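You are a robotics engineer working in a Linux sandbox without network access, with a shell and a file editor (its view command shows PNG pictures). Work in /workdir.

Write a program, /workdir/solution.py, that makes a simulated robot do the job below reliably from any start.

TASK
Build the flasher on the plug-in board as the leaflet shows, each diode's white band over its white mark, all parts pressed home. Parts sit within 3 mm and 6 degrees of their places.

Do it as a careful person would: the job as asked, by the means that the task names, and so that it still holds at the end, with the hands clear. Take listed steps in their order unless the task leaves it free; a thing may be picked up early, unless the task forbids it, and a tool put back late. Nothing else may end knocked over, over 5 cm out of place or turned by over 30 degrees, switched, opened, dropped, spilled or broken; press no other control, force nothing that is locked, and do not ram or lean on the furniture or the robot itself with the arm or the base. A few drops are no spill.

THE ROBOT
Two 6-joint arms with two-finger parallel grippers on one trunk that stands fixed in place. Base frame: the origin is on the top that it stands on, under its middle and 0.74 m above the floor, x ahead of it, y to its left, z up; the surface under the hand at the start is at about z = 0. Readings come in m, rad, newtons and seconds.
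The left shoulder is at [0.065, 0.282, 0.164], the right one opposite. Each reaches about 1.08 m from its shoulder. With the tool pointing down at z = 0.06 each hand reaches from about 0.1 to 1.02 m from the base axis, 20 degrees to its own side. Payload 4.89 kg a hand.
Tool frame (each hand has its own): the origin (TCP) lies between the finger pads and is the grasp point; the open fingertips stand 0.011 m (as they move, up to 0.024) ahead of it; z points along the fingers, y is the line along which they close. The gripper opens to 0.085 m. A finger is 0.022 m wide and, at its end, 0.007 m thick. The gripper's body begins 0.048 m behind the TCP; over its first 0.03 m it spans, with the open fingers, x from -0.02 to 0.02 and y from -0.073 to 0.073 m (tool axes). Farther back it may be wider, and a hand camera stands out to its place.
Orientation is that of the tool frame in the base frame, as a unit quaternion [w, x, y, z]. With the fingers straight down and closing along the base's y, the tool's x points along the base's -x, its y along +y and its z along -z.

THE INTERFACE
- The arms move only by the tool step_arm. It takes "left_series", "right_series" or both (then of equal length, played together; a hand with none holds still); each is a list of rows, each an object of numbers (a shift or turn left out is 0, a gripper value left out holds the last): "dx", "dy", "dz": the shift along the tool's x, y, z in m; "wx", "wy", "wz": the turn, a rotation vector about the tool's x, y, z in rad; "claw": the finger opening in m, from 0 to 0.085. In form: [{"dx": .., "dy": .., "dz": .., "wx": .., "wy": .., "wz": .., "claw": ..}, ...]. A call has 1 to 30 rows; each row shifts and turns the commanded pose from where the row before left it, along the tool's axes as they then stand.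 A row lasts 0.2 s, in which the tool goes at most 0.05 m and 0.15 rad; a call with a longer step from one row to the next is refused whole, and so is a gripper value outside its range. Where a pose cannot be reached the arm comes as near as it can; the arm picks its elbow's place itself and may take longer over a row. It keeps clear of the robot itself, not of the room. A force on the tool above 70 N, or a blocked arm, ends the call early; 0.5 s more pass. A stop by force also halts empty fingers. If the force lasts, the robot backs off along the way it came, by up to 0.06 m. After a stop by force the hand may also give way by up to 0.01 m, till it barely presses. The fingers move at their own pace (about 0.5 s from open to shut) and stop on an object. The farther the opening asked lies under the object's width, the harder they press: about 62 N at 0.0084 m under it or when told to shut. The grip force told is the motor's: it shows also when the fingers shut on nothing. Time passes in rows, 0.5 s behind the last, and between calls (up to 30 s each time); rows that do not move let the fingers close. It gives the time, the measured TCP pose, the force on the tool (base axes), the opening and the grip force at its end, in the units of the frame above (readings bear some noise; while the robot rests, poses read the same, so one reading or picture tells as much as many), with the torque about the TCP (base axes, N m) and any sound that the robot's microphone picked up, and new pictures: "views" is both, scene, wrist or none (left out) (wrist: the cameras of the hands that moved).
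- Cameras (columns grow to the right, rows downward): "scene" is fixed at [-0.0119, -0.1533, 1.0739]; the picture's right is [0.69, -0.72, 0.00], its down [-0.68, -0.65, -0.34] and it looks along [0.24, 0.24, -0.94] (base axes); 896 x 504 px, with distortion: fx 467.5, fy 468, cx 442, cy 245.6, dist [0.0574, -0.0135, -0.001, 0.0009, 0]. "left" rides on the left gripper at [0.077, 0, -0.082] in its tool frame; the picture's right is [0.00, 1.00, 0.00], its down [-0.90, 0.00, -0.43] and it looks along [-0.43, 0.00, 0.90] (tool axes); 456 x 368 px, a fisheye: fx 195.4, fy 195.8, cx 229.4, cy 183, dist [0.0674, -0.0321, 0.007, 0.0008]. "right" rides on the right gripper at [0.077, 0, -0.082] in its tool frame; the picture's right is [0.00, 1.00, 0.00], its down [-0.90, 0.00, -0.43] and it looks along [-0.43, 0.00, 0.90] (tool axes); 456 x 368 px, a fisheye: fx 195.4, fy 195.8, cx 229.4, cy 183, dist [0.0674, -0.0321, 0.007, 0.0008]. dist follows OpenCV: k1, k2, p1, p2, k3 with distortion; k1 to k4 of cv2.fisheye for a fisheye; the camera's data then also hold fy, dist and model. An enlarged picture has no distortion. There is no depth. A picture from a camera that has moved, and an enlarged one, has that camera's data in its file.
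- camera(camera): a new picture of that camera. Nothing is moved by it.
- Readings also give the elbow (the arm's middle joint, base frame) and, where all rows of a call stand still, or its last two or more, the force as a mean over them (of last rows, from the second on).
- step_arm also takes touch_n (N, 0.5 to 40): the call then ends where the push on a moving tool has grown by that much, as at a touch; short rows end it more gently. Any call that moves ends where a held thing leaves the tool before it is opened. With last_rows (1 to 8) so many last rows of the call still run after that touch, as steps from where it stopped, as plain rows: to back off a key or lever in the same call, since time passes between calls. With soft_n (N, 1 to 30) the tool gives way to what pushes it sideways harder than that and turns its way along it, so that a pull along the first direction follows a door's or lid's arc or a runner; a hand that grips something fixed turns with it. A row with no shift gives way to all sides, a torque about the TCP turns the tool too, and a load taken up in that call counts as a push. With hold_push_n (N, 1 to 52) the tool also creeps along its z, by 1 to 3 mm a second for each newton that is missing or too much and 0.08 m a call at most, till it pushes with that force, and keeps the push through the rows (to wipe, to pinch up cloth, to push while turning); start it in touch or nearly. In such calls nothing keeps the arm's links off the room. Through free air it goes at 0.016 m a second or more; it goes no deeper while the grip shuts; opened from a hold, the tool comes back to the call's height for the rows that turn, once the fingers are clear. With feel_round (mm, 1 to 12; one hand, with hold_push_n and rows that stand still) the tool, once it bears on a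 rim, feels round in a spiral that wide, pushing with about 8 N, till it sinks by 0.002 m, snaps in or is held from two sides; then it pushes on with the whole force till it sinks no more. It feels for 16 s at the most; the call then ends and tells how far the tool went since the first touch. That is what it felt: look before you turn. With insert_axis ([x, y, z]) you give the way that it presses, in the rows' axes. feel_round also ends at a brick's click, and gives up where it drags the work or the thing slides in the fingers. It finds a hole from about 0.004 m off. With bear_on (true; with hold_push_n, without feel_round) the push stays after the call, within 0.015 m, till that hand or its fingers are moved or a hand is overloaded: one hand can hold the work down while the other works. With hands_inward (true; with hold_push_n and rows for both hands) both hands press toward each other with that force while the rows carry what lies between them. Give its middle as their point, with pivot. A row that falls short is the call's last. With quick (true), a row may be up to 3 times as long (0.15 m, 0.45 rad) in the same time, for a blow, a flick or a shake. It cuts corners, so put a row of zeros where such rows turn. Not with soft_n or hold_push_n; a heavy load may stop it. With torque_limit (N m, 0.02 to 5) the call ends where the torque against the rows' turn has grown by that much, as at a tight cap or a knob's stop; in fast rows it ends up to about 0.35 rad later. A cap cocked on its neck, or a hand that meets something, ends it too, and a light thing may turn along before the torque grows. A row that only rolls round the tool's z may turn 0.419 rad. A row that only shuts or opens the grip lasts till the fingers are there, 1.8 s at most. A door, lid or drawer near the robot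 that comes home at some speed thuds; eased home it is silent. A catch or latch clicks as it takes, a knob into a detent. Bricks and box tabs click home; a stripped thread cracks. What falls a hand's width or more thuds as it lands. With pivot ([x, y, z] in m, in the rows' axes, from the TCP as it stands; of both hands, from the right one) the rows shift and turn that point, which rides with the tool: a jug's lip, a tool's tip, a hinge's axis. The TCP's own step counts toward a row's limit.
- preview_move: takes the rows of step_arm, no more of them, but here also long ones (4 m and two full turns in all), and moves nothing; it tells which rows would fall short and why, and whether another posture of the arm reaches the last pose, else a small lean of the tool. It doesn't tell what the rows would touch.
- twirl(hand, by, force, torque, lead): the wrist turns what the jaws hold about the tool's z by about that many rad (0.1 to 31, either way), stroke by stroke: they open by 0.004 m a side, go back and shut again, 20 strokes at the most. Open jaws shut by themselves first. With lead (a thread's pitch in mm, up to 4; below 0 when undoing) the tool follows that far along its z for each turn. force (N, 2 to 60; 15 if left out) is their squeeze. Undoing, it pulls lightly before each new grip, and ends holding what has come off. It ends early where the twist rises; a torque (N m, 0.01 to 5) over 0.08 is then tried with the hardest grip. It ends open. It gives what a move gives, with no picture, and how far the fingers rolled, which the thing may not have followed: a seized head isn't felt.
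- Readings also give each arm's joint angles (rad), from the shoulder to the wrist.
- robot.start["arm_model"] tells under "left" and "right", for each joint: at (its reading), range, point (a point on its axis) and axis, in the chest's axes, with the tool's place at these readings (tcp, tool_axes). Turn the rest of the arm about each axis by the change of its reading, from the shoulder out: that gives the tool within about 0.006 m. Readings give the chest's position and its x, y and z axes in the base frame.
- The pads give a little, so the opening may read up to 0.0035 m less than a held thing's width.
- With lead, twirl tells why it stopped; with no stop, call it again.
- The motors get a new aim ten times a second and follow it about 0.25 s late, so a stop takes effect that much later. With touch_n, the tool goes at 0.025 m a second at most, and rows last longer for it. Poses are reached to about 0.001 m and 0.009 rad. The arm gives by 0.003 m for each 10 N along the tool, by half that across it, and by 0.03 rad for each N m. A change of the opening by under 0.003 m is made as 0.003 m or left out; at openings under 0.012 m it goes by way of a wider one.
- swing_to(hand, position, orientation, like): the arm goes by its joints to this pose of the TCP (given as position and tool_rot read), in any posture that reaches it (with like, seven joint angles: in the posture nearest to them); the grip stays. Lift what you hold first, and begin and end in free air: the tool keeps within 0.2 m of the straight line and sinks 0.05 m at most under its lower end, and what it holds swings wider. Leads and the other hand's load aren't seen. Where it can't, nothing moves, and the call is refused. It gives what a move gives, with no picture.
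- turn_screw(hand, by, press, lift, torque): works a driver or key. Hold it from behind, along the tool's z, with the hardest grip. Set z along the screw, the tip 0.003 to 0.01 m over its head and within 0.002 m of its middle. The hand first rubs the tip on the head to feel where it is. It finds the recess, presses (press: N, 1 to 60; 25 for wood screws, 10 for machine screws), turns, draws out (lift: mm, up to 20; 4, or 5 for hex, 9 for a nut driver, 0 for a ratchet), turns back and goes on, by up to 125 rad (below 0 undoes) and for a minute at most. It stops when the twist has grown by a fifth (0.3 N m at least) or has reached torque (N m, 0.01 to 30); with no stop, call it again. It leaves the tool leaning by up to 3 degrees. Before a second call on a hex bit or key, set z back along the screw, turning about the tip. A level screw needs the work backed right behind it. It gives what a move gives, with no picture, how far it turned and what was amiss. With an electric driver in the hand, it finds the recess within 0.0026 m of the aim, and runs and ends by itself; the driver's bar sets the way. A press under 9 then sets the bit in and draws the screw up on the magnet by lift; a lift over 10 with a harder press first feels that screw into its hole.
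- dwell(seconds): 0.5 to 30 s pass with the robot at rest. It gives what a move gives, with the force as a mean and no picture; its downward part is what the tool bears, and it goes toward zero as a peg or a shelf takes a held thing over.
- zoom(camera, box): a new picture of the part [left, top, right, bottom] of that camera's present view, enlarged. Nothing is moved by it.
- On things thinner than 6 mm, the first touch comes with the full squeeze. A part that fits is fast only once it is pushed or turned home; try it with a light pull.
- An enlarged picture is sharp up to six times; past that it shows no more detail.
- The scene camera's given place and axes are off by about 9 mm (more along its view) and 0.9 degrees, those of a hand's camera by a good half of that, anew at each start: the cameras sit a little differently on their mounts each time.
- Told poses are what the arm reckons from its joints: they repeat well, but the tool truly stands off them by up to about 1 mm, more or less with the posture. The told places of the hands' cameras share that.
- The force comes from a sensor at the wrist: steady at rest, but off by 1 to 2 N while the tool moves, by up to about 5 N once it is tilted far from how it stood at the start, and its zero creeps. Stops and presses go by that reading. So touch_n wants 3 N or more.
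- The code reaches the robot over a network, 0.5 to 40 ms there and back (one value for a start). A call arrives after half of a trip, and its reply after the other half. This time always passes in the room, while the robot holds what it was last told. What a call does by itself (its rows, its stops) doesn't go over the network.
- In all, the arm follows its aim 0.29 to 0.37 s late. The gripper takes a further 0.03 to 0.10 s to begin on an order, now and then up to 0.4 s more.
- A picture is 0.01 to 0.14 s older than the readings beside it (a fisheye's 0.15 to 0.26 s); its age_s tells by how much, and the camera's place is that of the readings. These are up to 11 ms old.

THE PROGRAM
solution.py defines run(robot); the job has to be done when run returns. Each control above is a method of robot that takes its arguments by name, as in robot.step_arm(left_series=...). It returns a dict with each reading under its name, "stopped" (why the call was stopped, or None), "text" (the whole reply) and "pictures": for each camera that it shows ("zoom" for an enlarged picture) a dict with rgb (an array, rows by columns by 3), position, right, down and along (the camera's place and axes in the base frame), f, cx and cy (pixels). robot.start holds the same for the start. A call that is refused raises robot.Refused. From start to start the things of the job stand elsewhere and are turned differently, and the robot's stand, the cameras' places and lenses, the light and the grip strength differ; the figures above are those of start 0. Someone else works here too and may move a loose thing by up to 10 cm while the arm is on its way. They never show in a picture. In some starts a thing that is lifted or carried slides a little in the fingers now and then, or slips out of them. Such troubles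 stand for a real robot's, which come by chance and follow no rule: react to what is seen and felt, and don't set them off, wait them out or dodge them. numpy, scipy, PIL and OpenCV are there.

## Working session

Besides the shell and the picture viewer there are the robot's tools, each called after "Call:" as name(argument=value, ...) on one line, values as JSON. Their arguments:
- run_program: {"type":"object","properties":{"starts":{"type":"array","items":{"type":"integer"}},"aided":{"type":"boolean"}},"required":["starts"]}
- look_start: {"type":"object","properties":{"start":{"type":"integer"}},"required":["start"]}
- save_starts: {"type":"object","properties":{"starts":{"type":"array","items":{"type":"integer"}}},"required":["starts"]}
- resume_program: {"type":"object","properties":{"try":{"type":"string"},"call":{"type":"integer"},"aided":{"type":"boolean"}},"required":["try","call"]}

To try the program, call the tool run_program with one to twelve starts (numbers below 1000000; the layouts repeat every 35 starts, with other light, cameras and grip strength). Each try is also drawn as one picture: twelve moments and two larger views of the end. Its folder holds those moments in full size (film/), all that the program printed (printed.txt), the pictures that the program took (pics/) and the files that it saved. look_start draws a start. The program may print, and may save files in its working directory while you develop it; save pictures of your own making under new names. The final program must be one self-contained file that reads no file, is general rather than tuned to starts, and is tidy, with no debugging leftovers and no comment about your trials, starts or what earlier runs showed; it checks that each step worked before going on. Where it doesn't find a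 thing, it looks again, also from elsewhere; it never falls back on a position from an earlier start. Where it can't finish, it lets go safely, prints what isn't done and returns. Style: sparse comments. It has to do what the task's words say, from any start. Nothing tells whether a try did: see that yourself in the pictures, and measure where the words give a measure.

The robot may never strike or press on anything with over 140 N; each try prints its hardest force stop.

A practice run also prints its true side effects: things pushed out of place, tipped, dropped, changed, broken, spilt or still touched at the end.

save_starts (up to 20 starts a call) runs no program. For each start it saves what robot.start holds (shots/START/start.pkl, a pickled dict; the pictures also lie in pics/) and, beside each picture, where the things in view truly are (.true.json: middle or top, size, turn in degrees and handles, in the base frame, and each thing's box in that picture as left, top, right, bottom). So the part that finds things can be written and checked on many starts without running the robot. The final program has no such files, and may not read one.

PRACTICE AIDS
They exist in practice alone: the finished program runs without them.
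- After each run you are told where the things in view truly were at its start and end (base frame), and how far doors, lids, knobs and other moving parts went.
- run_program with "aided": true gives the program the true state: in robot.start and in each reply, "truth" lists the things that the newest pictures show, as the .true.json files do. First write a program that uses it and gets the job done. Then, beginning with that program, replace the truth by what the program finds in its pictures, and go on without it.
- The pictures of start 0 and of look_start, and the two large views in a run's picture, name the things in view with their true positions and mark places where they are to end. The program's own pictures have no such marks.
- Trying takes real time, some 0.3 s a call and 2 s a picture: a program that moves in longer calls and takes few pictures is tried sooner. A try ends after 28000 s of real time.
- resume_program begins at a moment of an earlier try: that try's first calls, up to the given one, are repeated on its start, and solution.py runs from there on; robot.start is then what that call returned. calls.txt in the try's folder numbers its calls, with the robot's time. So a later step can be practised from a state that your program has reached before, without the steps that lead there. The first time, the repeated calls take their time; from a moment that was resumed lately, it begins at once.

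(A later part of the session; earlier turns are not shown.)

```bash
cd /workdir; ls; wc -l src/*; cat src/10_head.py src/60_hand.py
```

```text
ba.py
ba2.py
base.py
build.py
dev
dv.py
ed.py
fl.py
g.py
kin.py
lg.py
m.py
mk.sh
mont.py
pics
pr.py
runs
sh.py
shots
sol.py
solution.py
src
start0
sv.py
t1.py
t10.py
t11.py
t12.py
t13.py
t14.py
t15.py
t16.py
t2.py
t3.py
t4.py
t5.py
t6.py
t7.py
t8.py
t9.py
truth.py
unused.py
v
xp.py
    62 src/10_head.py
   216 src/20_geom.py
   150 src/30_arm.py
   144 src/40_view.py
   323 src/50_fit.py
   189 src/60_hand.py
   163 src/70_bench.py
    94 src/75_survey.py
    37 src/76_find.py
   131 src/78_check.py
   178 src/80_holds.py
   285 src/85_work.py
   130 src/90_run.py
  2102 total
"""Builds the flasher: one hand picks each part up, the other takes it by its top and plugs it in."""
import functools
import itertools
from collections import namedtuple

import cv2
import numpy as np
from scipy.optimize import least_squares
from scipy.spatial.transform import Rotation

MM = 1e-3
HANDS = ("left", "right")
X, Y, Z = np.eye(3)
RNG = np.random.default_rng(0)

# The board's frame: origin in the middle of its top, x toward the +9 V rail, y to the left.
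BOARD_SIZE = np.array([230, 280, 22]) * MM
HOLDER_SIZE = np.array([236, 118, 20]) * MM
LEAFLET_SIZE = np.array([2, 420, 297]) * MM
LEAFLET_LEAN = np.radians(27)

# The leaflet's steps: colour, place on the board (mm) and the turn of the part's long axis (degrees).
STEPS = [
    [("white", -46, 0, 90), ("white", -96, 48, 90), ("white", -96, -48, 90)],
    [("black", -62, 106, 0), ("black", -62, -94, 0)],
    [("orange", -18, 62, 90), ("orange", -18, -62, 90)],
    [("green", 18, -100, 0), ("red", 18, 100, 0)],
    [("blue", 68, 35, 0), ("blue", 68, -35, 0)],
    [("beige", 68, 100, 0), ("beige", 68, -100, 0)],
]
SLOTS = [slot for step in STEPS for slot in step]
NAMES = {"white": "link plug", "black": "transistor", "orange": "capacitor", "green": "green diode",
         "red": "red diode", "blue": "blue resistor", "beige": "beige resistor"}
DIODES = ("green", "red")

# A part's frame: origin in the middle of its body, x along it, pins toward -z, a diode's band toward -x.
PIN_LENGTH, PIN_RADIUS = 16 * MM, 2 * MM


def half_size(colour):
    return np.array([17, 15, 12.5] if colour == "black" else [19, 9, 12.5]) * MM


def pin_places(colour):
    return np.array([(-11, -6), (11, -6), (0, 9)] if colour == "black" else [(-9.5, 0), (9.5, 0)]) * MM


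class Setback(Exception):
    """A step that did not work and may be tried again."""


class Failure(Exception):
    """The job cannot be finished."""


class Slip(Exception):
    """A part has left the fingers."""

    def __init__(self, part):
        self.part = part


# ---------------------------------------------------------------- hands

class Hand:
    """One arm with its gripper and camera. Poses and joint angles here are the true ones, as calibrated."""

    def __init__(self, robot, name):
        self.robot, self.name, self.arm = robot, name, Arm(robot.start, name)
        self.lens = robot.start["pictures"][name]
        self.offsets, self.grey = np.zeros(6), np.full(3, np.log(190), np.float32)
        self.opening, self.load, self.sightings, self.tried = 0.085, None, [], []
        self.read(robot.start)
        self.aim = self.told
        self.told_mount = inverse(self.told) @ told_camera(self.lens)
        self.mount = self.told_mount

    def read(self, reply):
        w, x, y, z = reply[self.name + "_tool_rot"]
        self.told = pose(Rotation.from_quat([x, y, z, w]).as_matrix(), reply[self.name + "_position"])
        self.joints = np.array(reply[self.name + "_joint angles"])[[0, 1, 3, 4, 5, 6]]
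        self.told[:3, :3] = self.arm.forward(self.joints)[:3, :3]
        self.width = reply[self.name + "_gripper_width"]

    def corrected(self, told, joints):
        return self.arm.forward(joints + self.offsets) @ inverse(self.arm.forward(joints)) @ told

    @property
    def q(self):
        return self.joints + self.offsets

    @property
    def tool(self):
        return self.corrected(self.told, self.joints)

    def shape(self, opening=None):
        """Gripper and load in the tool's frame."""
        solids = gripper_solids(self.opening if opening is None else opening)
        return solids if self.load is None else join(solids, placed(self.load.grip, self.load.shape))

    def solids(self, q=None):
        """The room that the arm's moving links, the gripper and its load need."""
        return join(*self.arm.solids(self.q if q is None else q, self.shape()))

    def body(self, q=None):
        """The arm as it hides things from a camera."""
        return join(self.arm.stand, *self.arm.solids(self.q if q is None else q, gripper_solids(self.opening), 0))

    def release(self):
        part, self.load = self.load, None
        part.pose, part.grip, part.views = self.tool @ part.grip, None, []
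        return part

    def follow(self, path, claw=None, pushing=False, **options):
        """Sends the arm through these joint angles, a row each. Returns the last reply."""
        aims = self.arm.forward(np.asarray(path) - self.offsets)
        while len(aims):
            gap, angle = apart(self.aim, aims[0])
            lead = int(max(gap / 0.048, angle / 0.145))
            aims = np.concatenate([between(self.aim, aims[0], np.arange(1, lead + 1) / (lead + 1)), aims])
            batch, aims = aims[:30], aims[30:]
            moves = inverse(np.concatenate([self.aim[None], batch[:-1]])) @ batch
            rows = [dict(zip(("dx", "dy", "dz", "wx", "wy", "wz"), map(float, row)))
                    for row in np.c_[moves[:, :3, 3], rotvec(moves[:, :3, :3])]]
            if claw is not None:
                rows[0]["claw"] = self.opening = float(claw)
            reply = self.robot.step_arm(**{self.name + "_series": rows}, **options)
            self.read(reply)
            self.aim = batch[-1]
            gap, angle = apart(self.aim, self.told)
            if reply["stopped"] or (gap > 0.008 and not pushing) or angle > 0.06:
                self.aim = self.told
                break
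            if not pushing and not len(aims):
                self.aim = pose(between(self.aim, self.told, 0.25)[:3, :3],
                                between(self.aim, self.told, min(0.2 + 0.4 * gap / MM, 0.9))[:3, 3])
        self.check_load()
        return reply

    def check_load(self):
        if self.load is not None and self.width < 2 * MM:
            self.opening = 0.0
            raise Slip(self.release())

    def travel(self, corners, pace=1.0, claw=None):
        """Follows a route. Where the arm falls short it backs off a little. Returns whether it arrived."""
        path = np.concatenate([self.arm.steps(a, b, 0.045 * pace, 0.135 * pace) for a, b in zip(corners, corners[1:])])
        path = np.concatenate([corners[:1], path])
        reply = self.follow(np.concatenate([path[1:-1], [0.3 * path[-2] + 0.7 * path[-1]], [path[-1]] * 3]), claw)
        if reply["stopped"]:
            raise Setback(f"the {self.name} arm was stopped")
        if np.abs(self.q - path[-1]).max() < 0.05:
            return True
        reached = np.abs(path - self.q).max(1).argmin()
        self.follow(path[np.maximum(reached - np.array([1, 2, 2]), 0)])
        return False

    def line(self, goal, step=0.02, rest=1, claw=None, **options):
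        """Moves the tool straight to a pose."""
        start = self.corrected(self.aim, self.joints)
        gap, angle = apart(start, goal)
        count = int(max(gap / step, angle / 0.1)) + 1
        path = self.arm.solve(between(start, goal, np.minimum(np.arange(1, count + rest + 1) / count, 1)), strict=False)
        if not np.isfinite(path).all():
            raise Setback("a pose is out of reach")
        return self.follow(path, claw, **options)

    def creep(self, goal):
        """Moves slowly to a pose unless something is in the way. Returns whether it got there."""
        for _ in range(3):
            gap = apart(self.tool, goal)[0]
            reply = self.line(goal, touch_n=6)
            if not reply["stopped"] or not 2 * MM < apart(self.tool, goal)[0] < gap - 3 * MM:
                break
        if not reply["stopped"] and apart(self.tool, goal)[0] > MM:
            self.line(goal, touch_n=6)
        return apart(self.tool, goal)[0] < 3 * MM

    def feel(self):
        """Feels round for the sockets under a part that bears on the board."""
        reply = self.robot.step_arm(**{self.name + "_series": [{"dz": 0.0}] * 5}, hold_push_n=12, feel_round=4,
                                    insert_axis=(-self.tool[2, :3]).tolist())
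        self.read(reply)
        self.aim = self.told
        self.check_load()
        return reply

    def claw(self, opening):
        self.read(self.robot.step_arm(**{self.name + "_series": [{"claw": float(opening)}]}))
        self.opening = self.width

    def look(self, middle, radius):
        """An enlarged picture of a ball about this point, or None if it lies outside the camera's view."""
        local = carry(inverse(self.tool @ self.mount), middle[None])[0]
        if local[2] < 0.64 * np.linalg.norm(local):
            return None
        flat = local[:2] / local[2]
        reach = radius / local[2] * np.sqrt(1 + flat @ flat)
        sides = np.c_[flat + reach * np.array([(-1, 0), (0, -1), (1, 0), (0, 1)]), np.ones(4)]
        pixels = fisheye_pixels(self.lens, sides)
        height, width = self.lens["rgb"].shape[:2]
        window = np.clip([pixels[0, 0], pixels[1, 1], pixels[2, 0], pixels[3, 1]], 0, [width, height] * 2)
        if min(window[2:] - window[:2]) < 16:
            return None
        picture = self.robot.zoom(camera=self.name, box=[int(round(v)) for v in window])["pictures"]["zoom"]
        told = told_camera(picture) @ inverse(self.told_mount)
        view = View(picture, self.corrected(told, self.joints) @ self.mount, self)
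        view.told, view.joints = told, self.joints
        return view

    def lookouts(self, target, distances, slants, headings=12):
        """Joint angles from which the camera has a point in the open part of its view, with the camera's poses."""
        circle = np.arange(headings) * 2 * np.pi / headings
        distance, slant, around, turn, off = grid(distances, np.radians(slants), circle, circle, np.radians([0, 22])).T
        toward = -np.c_[np.sin(slant) * np.cos(around), np.sin(slant) * np.sin(around), np.cos(slant)]
        turns = axes_from(toward, np.c_[np.cos(turn), np.sin(turn), 0 * turn]) @ about(X, -off)
        cameras = pose(turns, target - toward * distance[:, None])
        q = self.arm.solve(cameras @ inverse(self.mount))
        keep = np.isfinite(q[:, 0]) & ((slant > 0) | (around == 0))
        return q[keep], cameras[keep]


def calibrate(hands, board):
    """Fits the cameras' mounts, the joints' zeros and the board's pose to the sockets seen."""
    sightings = [sighting for hand in hands for sighting in hand.sightings]

    def apply(values):
        for k, hand in enumerate(hands):
            hand.mount = hand.told_mount @ nudge(values[4 + 12 * k:10 + 12 * k])
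            hand.offsets = values[10 + 12 * k:16 + 12 * k]
        for view, _, _ in sightings:
            view.camera = view.hand.corrected(view.told, view.joints) @ view.hand.mount
        return level_pose(values)

    def misses(values):
        sockets = carry(apply(values), SOCKETS)
        seen = [(view.project(sockets[found])[0] - pixels).ravel() for view, found, pixels in sightings]
        return np.concatenate(seen + [0.3 * (values - prior) / spread])

    prior = np.r_[board[:2, 3], BOARD_SIZE[2], heading(board), np.zeros(24)]
    spread = np.r_[1, 1, 0.0005, 1, ([0.006] * 3 + [0.01] * 3 + [0.0015] * 6) * 2]
    board = apply(least_squares(misses, prior, loss="soft_l1", f_scale=0.5, x_scale=MM).x)
    points = carry(board, grid(np.linspace(-0.1, 0.1, 21), np.linspace(-0.13, 0.13, 27), [0]))
    for hand in hands:
        greys = [view.sample(view.soft(1), points[None])[0, view.shows(points, 3) & view.open_to(points)]
                 for view, _, _ in hand.sightings]
        if greys:
            hand.grey = np.log(np.median(np.concatenate(greys), 0))
    return board
```

```bash
cd /workdir; cat src/85_work.py src/90_run.py
```

```text
# ---------------------------------------------------------------- handling parts

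def open_and_leave(hand, way):
    hand.claw(min(hand.width + 0.012, 0.085))
    part = hand.release()
    hand.line(way, rest=2)
    return part


def come_down(bench, hand, goal, place):
    """Lowers the tool from where it hovers. If something is in the way, it goes back and looks at the place."""
    start = hand.tool
    if not hand.creep(goal):
        hand.line(start)
        refresh(bench, place, 0.08)
        raise Setback("the fingers met something")


def lift(hand, tool):
    """Lifts what was gripped with the tool at this pose, unless it sticks. Returns whether it came."""
    return not hand.line(HOVER @ tool, step=0.015, rest=2, touch_n=15)["stopped"]


def ease_out(hand, tool, opening):
    """Works a part that sticks loose with slow, light pulls, each with a new grip."""
    for _ in range(40):
        hand.claw(opening)
        hand.creep(tool)
        hand.claw(0)
        hand.line(shift(0.012 * Z) @ tool, step=0.2 * MM, pushing=True)
        if lift(hand, tool):
            return
    part = open_and_leave(hand, tool @ BACK)
    raise Failure(f"the {NAMES[part.colour]} is stuck")


def pick_up(bench, pick):
    hand, part = pick.hand, pick.part
    hand.tried.append(part.pose @ pick.hold)
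    bench.go(hand, hand.arm.solve(part.pose @ pick.hold @ BACK), claw=pick.opening)
    view, before = bench.look(hand, part.middle, 0.045), part.pose
    if view is None or not confirm(bench, part, [view]):
        bench.parts.remove(part)
        refresh(bench, part.middle)
        raise Setback(f"the {NAMES[part.colour]} is not where it was")
    if apart(before, part.pose)[1] > 1:
        raise Setback(f"the {NAMES[part.colour]} lies the other way round")
    tool = part.pose @ pick.hold
    hand.line(tool @ shift(-0.045 * Z))
    come_down(bench, hand, tool, part.middle)
    hand.claw(0)
    if hand.width < 0.01:
        hand.claw(pick.opening)
        hand.line(tool @ BACK)
        bench.parts.remove(part)
        refresh(bench, part.middle)
        raise Setback("the fingers shut on nothing")
    hand.load, part.grip, part.moves = part, inverse(hand.tool) @ part.pose, 0
    stuck = not lift(hand, tool)
    if stuck:
        ease_out(hand, tool, pick.opening)
        part.grip = inverse(tool) @ shift(PIN_LENGTH / 2 * Z) @ part.pose
    part.square = pick.width is not None and abs(hand.width - pick.width) < 2.5 * MM
    if part.square:
        part.grip = squared(part.grip)
    if stuck:
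        inspect(bench, hand)


def meeting(bench, giver, hold, width, above):
    """Joint angles at which one hand can take the part from the other: (cost, the giver's, the taker's), or None."""
    taker, part, count = bench.other(giver), giver.load, 4000
    own = inverse(part.grip)
    frame = axes_from(own[:3, 2] - hold[:3, 2], own[:3, 2] + hold[:3, 2] + 0.01 * hold[:3, 0])
    across = unit(taker.arm.side * Y + RNG.normal(size=(count, 3)) * [0.8, 0.3, 0.2])
    roll = RNG.normal(size=count) * RNG.choice([0.2, 0.6, 2], count)
    offset = RNG.uniform([-0.1, -0.2, 0.07], [0.1, 0.2, 0.24], (count, 3))
    places = pose(axes_from(across, -Z) @ about(Z, roll) @ frame.T, bench.common_ground() + offset)
    gives, takes = places @ own, places @ hold
    give, take = reach_all(giver, gives, gives @ BACK), reach_all(taker, takes, takes @ BACK)
    cost = (0.3 * np.abs(give[0] - giver.q).max(1) + 0.3 * np.abs(take[0] - above).max(1) + 4 * offset[:, 2]
            + 2 * np.hypot(*offset[:, :2].T) + 0.5 * (1 + gives[:, 2, 2]) ** 2 + 0.5 * (1 + takes[:, 2, 2]) ** 2)
    order = np.argsort(cost)[:min(np.isfinite(cost).sum(), 400)]
    shapes = giver.shape(giver.width + 0.012), gripper_solids(width + 0.012)
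    for first in range(0, len(order), 40):
        batch = order[first:first + 40]
        room = [hand.arm.room(q[batch], shape, bench.obstacles(hand, arm=False))
                for hand, both, shape in zip((giver, taker), (give, take), shapes) for q in both]
        for k in batch[np.min(room, 0) > 0.02]:
            gaps = [clearance(join(*hand.arm.solids(q, shape[:0])), join(*bench.other(hand).arm.solids(rival, other)))
                    for hand, both, shape, rival, other in ((giver, give, shapes[0], take[0, k], shapes[1]),
                                                            (taker, take, shapes[1], give[0, k], shapes[0]))
                    for q in both[:, k]]
            if min(gaps) > 0.008:
                return cost[k], give[0, k], take[1, k]
    return None


def hand_over(bench, giver, slots):
    """Passes the part to the other hand, which takes it from its top. Returns whether there was a way to."""
    taker, part, options = bench.other(giver), giver.load, []

    def passes(hold, width):
        return can_pass(inverse(part.grip)[None], np.array([giver.width]), hold, width)[0]

    for hold, width, extra in zip(*top_holds(part.colour), (0, 0, 1, 1)):
        places = seats(bench, taker, part, slots, hold, width) if passes(hold, width) else []
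        plan = places and meeting(bench, giver, hold, width, places[0][2])
        if plan:
            options.append((plan[0] + extra, hold, width, *plan[1:]))
    if not options:
        return False
    _, hold, width, give, take = min(options, key=lambda option: option[0])
    bench.go(giver, give, pace=0.8)
    bench.go(taker, take, claw=width + 0.012)
    planned = giver.tool @ part.grip
    seen = measure_grip(bench, giver)
    if seen is None or apart(seen, planned)[1] > 0.5 or not passes(hold, width):
        return True
    taker.line(seen @ hold @ shift(-0.03 * Z))
    if taker.creep(seen @ hold):
        taker.claw(0)
    if abs(taker.width - width) > 2.5 * MM:
        taker.claw(width + 0.012)
        taker.line(seen @ hold @ BACK)
        raise Setback("the handover failed")
    giver.claw(min(giver.width + 0.012, 0.085))
    giver.load, taker.load = None, part
    part.grip = squared(inverse(taker.tool) @ seen)
    giver.line(giver.tool @ BACK, rest=2)
    measure_grip(bench, taker)
    return True


def socket_offset(bench, hand, slot):
    """How far the sockets at a slot seem to lie from where they are thought to be."""
    middle = carry(bench.board, slot_sockets(slot)).mean(0)
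    view, places = bench.look(hand, middle, 0.06), carry(bench.board, SOCKETS)
    if view is None:
        return np.zeros(3)
    places = places[np.linalg.norm(places - middle, axis=1) < 0.08]
    load = placed(hand.tool @ hand.load.grip, hand.load.shape)
    rims = places[:, None] + grid([-4 * MM, 4 * MM], [-4 * MM, 4 * MM], [MM])
    places = places[view.open_to(rims, join(load, bench.things())).all(1)]
    found, pixels = find_sockets(view, places, 3.5 * MM)
    return np.median(view.on_level(pixels, middle[2]) - places[found], 0) if len(found) else np.zeros(3)


def press(hand, part, seat):
    """Pushes a part ever harder toward a pose until it has snapped in and sinks no more."""
    for depth in (0.012, 0.016, 0.019, 0.022):
        height = hand.tool[2, 3]
        reply = hand.line(shift(-depth * Z) @ seat, step=0.004, pushing=True)
        part.snapped |= "snap" in reply["text"]
        if reply["stopped"] or (part.snapped and height - hand.tool[2, 3] < 0.4 * MM):
            break
    hand.line(shift(-2 * MM * Z) @ hand.tool, step=0.01, pushing=True)


def press_home(bench, part):
    """Presses a plugged part down with shut fingers. Returns whether it then sits at its full depth."""
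    def within(distance):
        return abs(hand.tool[2, 3] - tool[2, 3]) < distance

    turns = about(Z, np.arange(4) * np.pi / 2) @ about(Y, np.pi)
    tools = bench.board @ slot_pose(part.slot) @ pose(turns, (half_size(part.colour)[2] + fingertip(0)) * Z)
    options = []
    for hand in bench.hands:
        for tool, low, high in zip(tools, *reach_all(hand, tools, HOVER @ tools)):
            if np.isfinite(low[0]) and bench.room(hand, [low, high], gripper_solids(0), [part]).min() > 4 * MM:
                options.append((np.abs(high - hand.q).max(), hand, tool, high))
    if not options:
        raise Setback("the part is out of reach")
    _, hand, tool, above = min(options, key=lambda option: option[0])
    bench.go(hand, above, claw=0)
    come_down(bench, hand, shift(0.02 * Z) @ tool, part.middle)
    hand.line(shift(-0.003 * Z) @ tool, step=0.004, touch_n=5)
    if within(0.0135):
        press(hand, part, tool)
    home = within(3.5 * MM if part.snapped else 2 * MM)
    hand.line(HOVER @ tool)
    return home


def plug_in(bench, hand, slots):
    """Plugs the held part into one of these slots. Returns whether the hand's hold allows that."""
    part = hand.load

    def nearest_seat():
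        hold = inverse(part.grip)
        places = seats(bench, hand, part, slots, hold, hand.width) if from_top(hold, hand.width, slack=2) else []
        return min(places, key=lambda place: np.abs(place[2] - hand.q).max(), default=None)

    def outside():
        return hand.tool[2, 3] - tool[2, 3] > 0.0128

    place = nearest_seat()
    if place is None:
        return False
    bench.go(hand, place[2], pace=0.8)
    if part.moves < 5 and not (inspect(bench, hand) and part.lead > SURE):
        raise Setback("the part is hard to see in the fingers")
    place = nearest_seat()
    if place is None:
        return False
    slot, home, above = place
    if np.abs(above - hand.q).max() > 0.05:
        bench.go(hand, above, pace=0.8)
    tool = shift(socket_offset(bench, hand, slot)) @ home @ inverse(part.grip)
    come_down(bench, hand, shift(0.026 * Z) @ tool, home[:3, 3])
    hand.line(shift(0.02 * Z) @ tool)
    reply = hand.line(shift(0.005 * Z) @ tool, step=0.004, touch_n=7)
    if outside():
        hand.line(shift(-0.005 * Z) @ hand.tool, pushing=True)
    if outside():
        reply = hand.feel()
    if outside():
        hand.line(HOVER @ tool, step=0.015)
        part.odds = 0 * part.odds
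        raise Setback("the pins missed their sockets")
    seat = shift((tool[2, 3] - hand.tool[2, 3]) * Z) @ hand.tool
    part.snapped = "snap" in reply["text"]
    press(hand, part, seat)
    part.slot = slot
    open_and_leave(hand, HOVER @ seat)
    part.pose = home
    part.views = list(filter(None, (bench.look(one, part.middle, 0.045) for one in bench.hands)))
    return True


def is_home(height):
    return height is not None and height < 2.5 * MM


def make_sure(bench, part):
    """Checks that a plugged part is home and presses it if not. One that stays amiss counts as loose again."""
    height = standing(bench, part, part.views) if len(part.views) > 1 else None
    if not (is_home(height) and part.snapped):
        height = standing(bench, part, look_round(bench, part.middle, 0.045, 3))
    if height is not None and not (is_home(height) and part.snapped):
        part.snapped, height = press_home(bench, part), 0
    part.checked = is_home(height) and part.snapped
    if not part.checked:
        bench.parts.remove(part)
        refresh(bench, part.middle, 0.08)


def lay_down(bench, hand, slots):
    """Lays the part on a free place of the board or a holder, if possible so that it is easy to go on from there."""
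    part, own = hand.load, inverse(hand.load.grip)
    spots = [carry(T, grid([-0.075, -0.025, 0.025, 0.075], [0], [HOLDER_SIZE[2] / 2])) for T in bench.holders]
    if any(slot[0] == part.colour for slot in slots):
        spots.append(carry(bench.board, grid([0.005], [0], [0])))
    ups = [(-own[:3, 2], 3)] + [(up, cost) for up, cost in ((Y, 0), (-Y, 0), (X, 1), (-X, 1), (-Z, 1))
                                if part.square and -up @ own[:3, 2] > STEEP - 0.05]
    shape, options = join(part.shape, placed(own, finger_solids(hand.width))), []
    for up, cost in ups:
        turn = axes_from(up, own[:3, 1] + 0.1 * own[:3, 0]).T
        lowest = 0.1 - clearance(placed(pose(turn, 0.1 * Z), shape), TABLE, 1)
        yaws = about(Z, heading(bench.board) + np.arange(12) * np.pi / 6)
        places = pose((yaws @ turn)[:, None], np.concatenate(spots) + lowest * Z).reshape(-1, 4, 4)
        q = reach_all(hand, places @ own, HOVER @ places @ own)
        for k in np.nonzero(np.isfinite(q[0, :, 0]))[0]:
            effort = 0.1 * np.abs(q[1, k] - hand.q).max() + RNG.random() / 2
            options.append((cost + effort, places[k], q[:, k], cost < 3))
    loose, chosen = join(TRUNK, *(other.solids() for other in bench.parts if other is not part)), []
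    for cost, place, q, steady in sorted(options, key=lambda option: option[0]):
        shape = hand.shape(hand.width + 0.012)
        if clearance(placed(place @ own, shape), loose) > 0.008 and bench.room(hand, q, shape).min() > -MM:
            onward = best_pick(bench, Part(part.colour, place), slots) if steady else None
            chosen.append((cost / 3 + (onward.cost if onward else 6), place, q[1], steady))
            if len(chosen) == 20 or chosen[-1][0] < 2.2:
                break
    if not chosen:
        raise Setback("there is no place to lay the part down")
    _, place, above, steady = min(chosen, key=lambda option: option[0])
    bench.go(hand, above, pace=0.8)
    come_down(bench, hand, shift(0.02 * Z) @ place @ own, place[:3, 3])
    hand.line(shift(0.001 * Z) @ place @ own, touch_n=4)
    open_and_leave(hand, HOVER @ place @ own)
    part.pose = place
    if not steady:
        refresh(bench, part.middle, 0.07)


# ---------------------------------------------------------------- the job

def open_slots(bench, step):
    return [slot for slot in step if not any(part.slot == slot and part.checked for part in bench.parts)]


def fetch(bench, slots):
    """Picks up a part for one of these slots, or else one that is in the way of that part or of its slot."""
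    def picks(parts):
        return filter(None, (plan_pick(bench, part, slots) for part in parts))

    def lying_near(places, reach):
        gaps = {part: np.linalg.norm(np.array(places) - part.middle, axis=1).min() for part in bench.loose()}
        return sorted((part for part in gaps if gaps[part] < reach), key=gaps.get)

    wanted = [part for part in bench.loose() if any(slot[0] == part.colour for slot in slots)]
    if not wanted:
        take_stock(bench)
        raise Setback(f"no {NAMES[slots[0][0]]} is in sight")
    ready = [part for part in wanted if has_seat(bench, part, slots)]
    if ready:
        places, reach, trouble = [part.middle for part in ready], 0.075, "lies where the fingers cannot take it"
    else:
        places, reach, trouble = [(bench.board @ slot_pose(slot))[:3, 3] for slot in slots], 0.12, "has no free place"
    pick = min(picks(ready), key=lambda pick: pick.cost, default=None)
    pick = pick or next(picks(part for part in lying_near(places, reach) if part not in ready), None)
    if pick is None:
        refresh(bench, places[0], 0.08)
        raise Setback(f"the {NAMES[(ready or wanted)[0].colour]} {trouble}")
    pick_up(bench, pick)


def carry_on(bench, hand, slots):
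    """Takes the next step with the part that a hand holds."""
    part = hand.load
    part.moves += 1
    wanted = part.square and part.moves < 7 and any(slot[0] == part.colour for slot in slots)
    if not (wanted and (plug_in(bench, hand, slots) or hand_over(bench, hand, slots))):
        lay_down(bench, hand, slots)


def advance(bench, slots):
    """Does the next thing that these open slots call for."""
    holder = next((hand for hand in bench.hands if hand.load), None)
    plugged = next((part for part in bench.parts if part.slot and not part.checked), None)
    try:
        if holder:
            carry_on(bench, holder, slots)
        elif plugged:
            make_sure(bench, plugged)
        else:
            fetch(bench, slots)
    except Slip as slip:
        bench.parts.remove(slip.part)
        refresh(bench, slip.part.middle, 0.16)


def attempt(bench, action):
    """Runs an action. Returns what went wrong, if anything did."""
    try:
        action()
    except (Setback, Slip, bench.robot.Refused, ValueError, IndexError, cv2.error) as trouble:
        return trouble
    return None


def keep_at(bench, action, done, tries, remedy=None):
    """Repeats an action until it has had its effect. The remedy follows every fourth setback in a row."""
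    troubles = []
    for _ in range(tries):
        if done() or len(troubles) > 15:
            break
        trouble = attempt(bench, action)
        troubles = troubles + [trouble] if trouble else []
        if remedy and troubles and len(troubles) % 4 == 0:
            attempt(bench, remedy)
    if not done():
        raise Failure(troubles[-1] if troubles else "it took too many tries")


def review(bench):
    """Looks the whole board over. Parts that do not seem to be home are left to be checked again."""
    plugged = [part for part in bench.parts if part.checked]
    for part in plugged:
        part.checked, part.views = False, []
    views = look_round(bench, bench.board[:3, 3], 0.15, 3)
    for part in plugged:
        showing = views_of(views, part.middle, bench.screens())
        part.checked = len(showing) > 1 and is_home(standing(bench, part, showing))


def build(bench):
    def fill(slots):
        keep_at(bench, lambda: advance(bench, open_slots(bench, slots)), lambda: not open_slots(bench, slots),
                30 * len(slots), remedy=lambda: take_stock(bench))

    attempt(bench, lambda: rise(bench))
    keep_at(bench, lambda: find_board(bench), lambda: bench.board is not None, 3)
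    keep_at(bench, lambda: take_stock(bench), lambda: bench.parts, 3)
    for step in STEPS:
        fill(step)
    attempt(bench, lambda: review(bench))
    fill(SLOTS)


def withdraw(bench):
    """Sets down whatever is still held and takes both hands off the work."""
    def lower(hand):
        hand.line(shift(-hand.tool[2, 3] * Z) @ hand.tool, touch_n=5)
        open_and_leave(hand, HOVER @ hand.tool)

    for hand in bench.hands:
        for set_down in [lambda: lay_down(bench, hand, [])] * 3 + [lambda: lower(hand)]:
            if hand.load is not None:
                attempt(bench, set_down)
    for hand in bench.hands:
        attempt(bench, lambda: bench.make_way(hand, placed(bench.board, BOARD_SHAPE)))


def run(robot):
    bench = Bench(robot)
    try:
        build(bench)
    except Failure as reason:
        missing = ", ".join(NAMES[slot[0]] for slot in open_slots(bench, SLOTS))
        print(f"Not finished: {reason}. Not plugged in: {missing or 'nothing, but the last check is missing'}.")
    if bench.board is not None:
        withdraw(bench)
```

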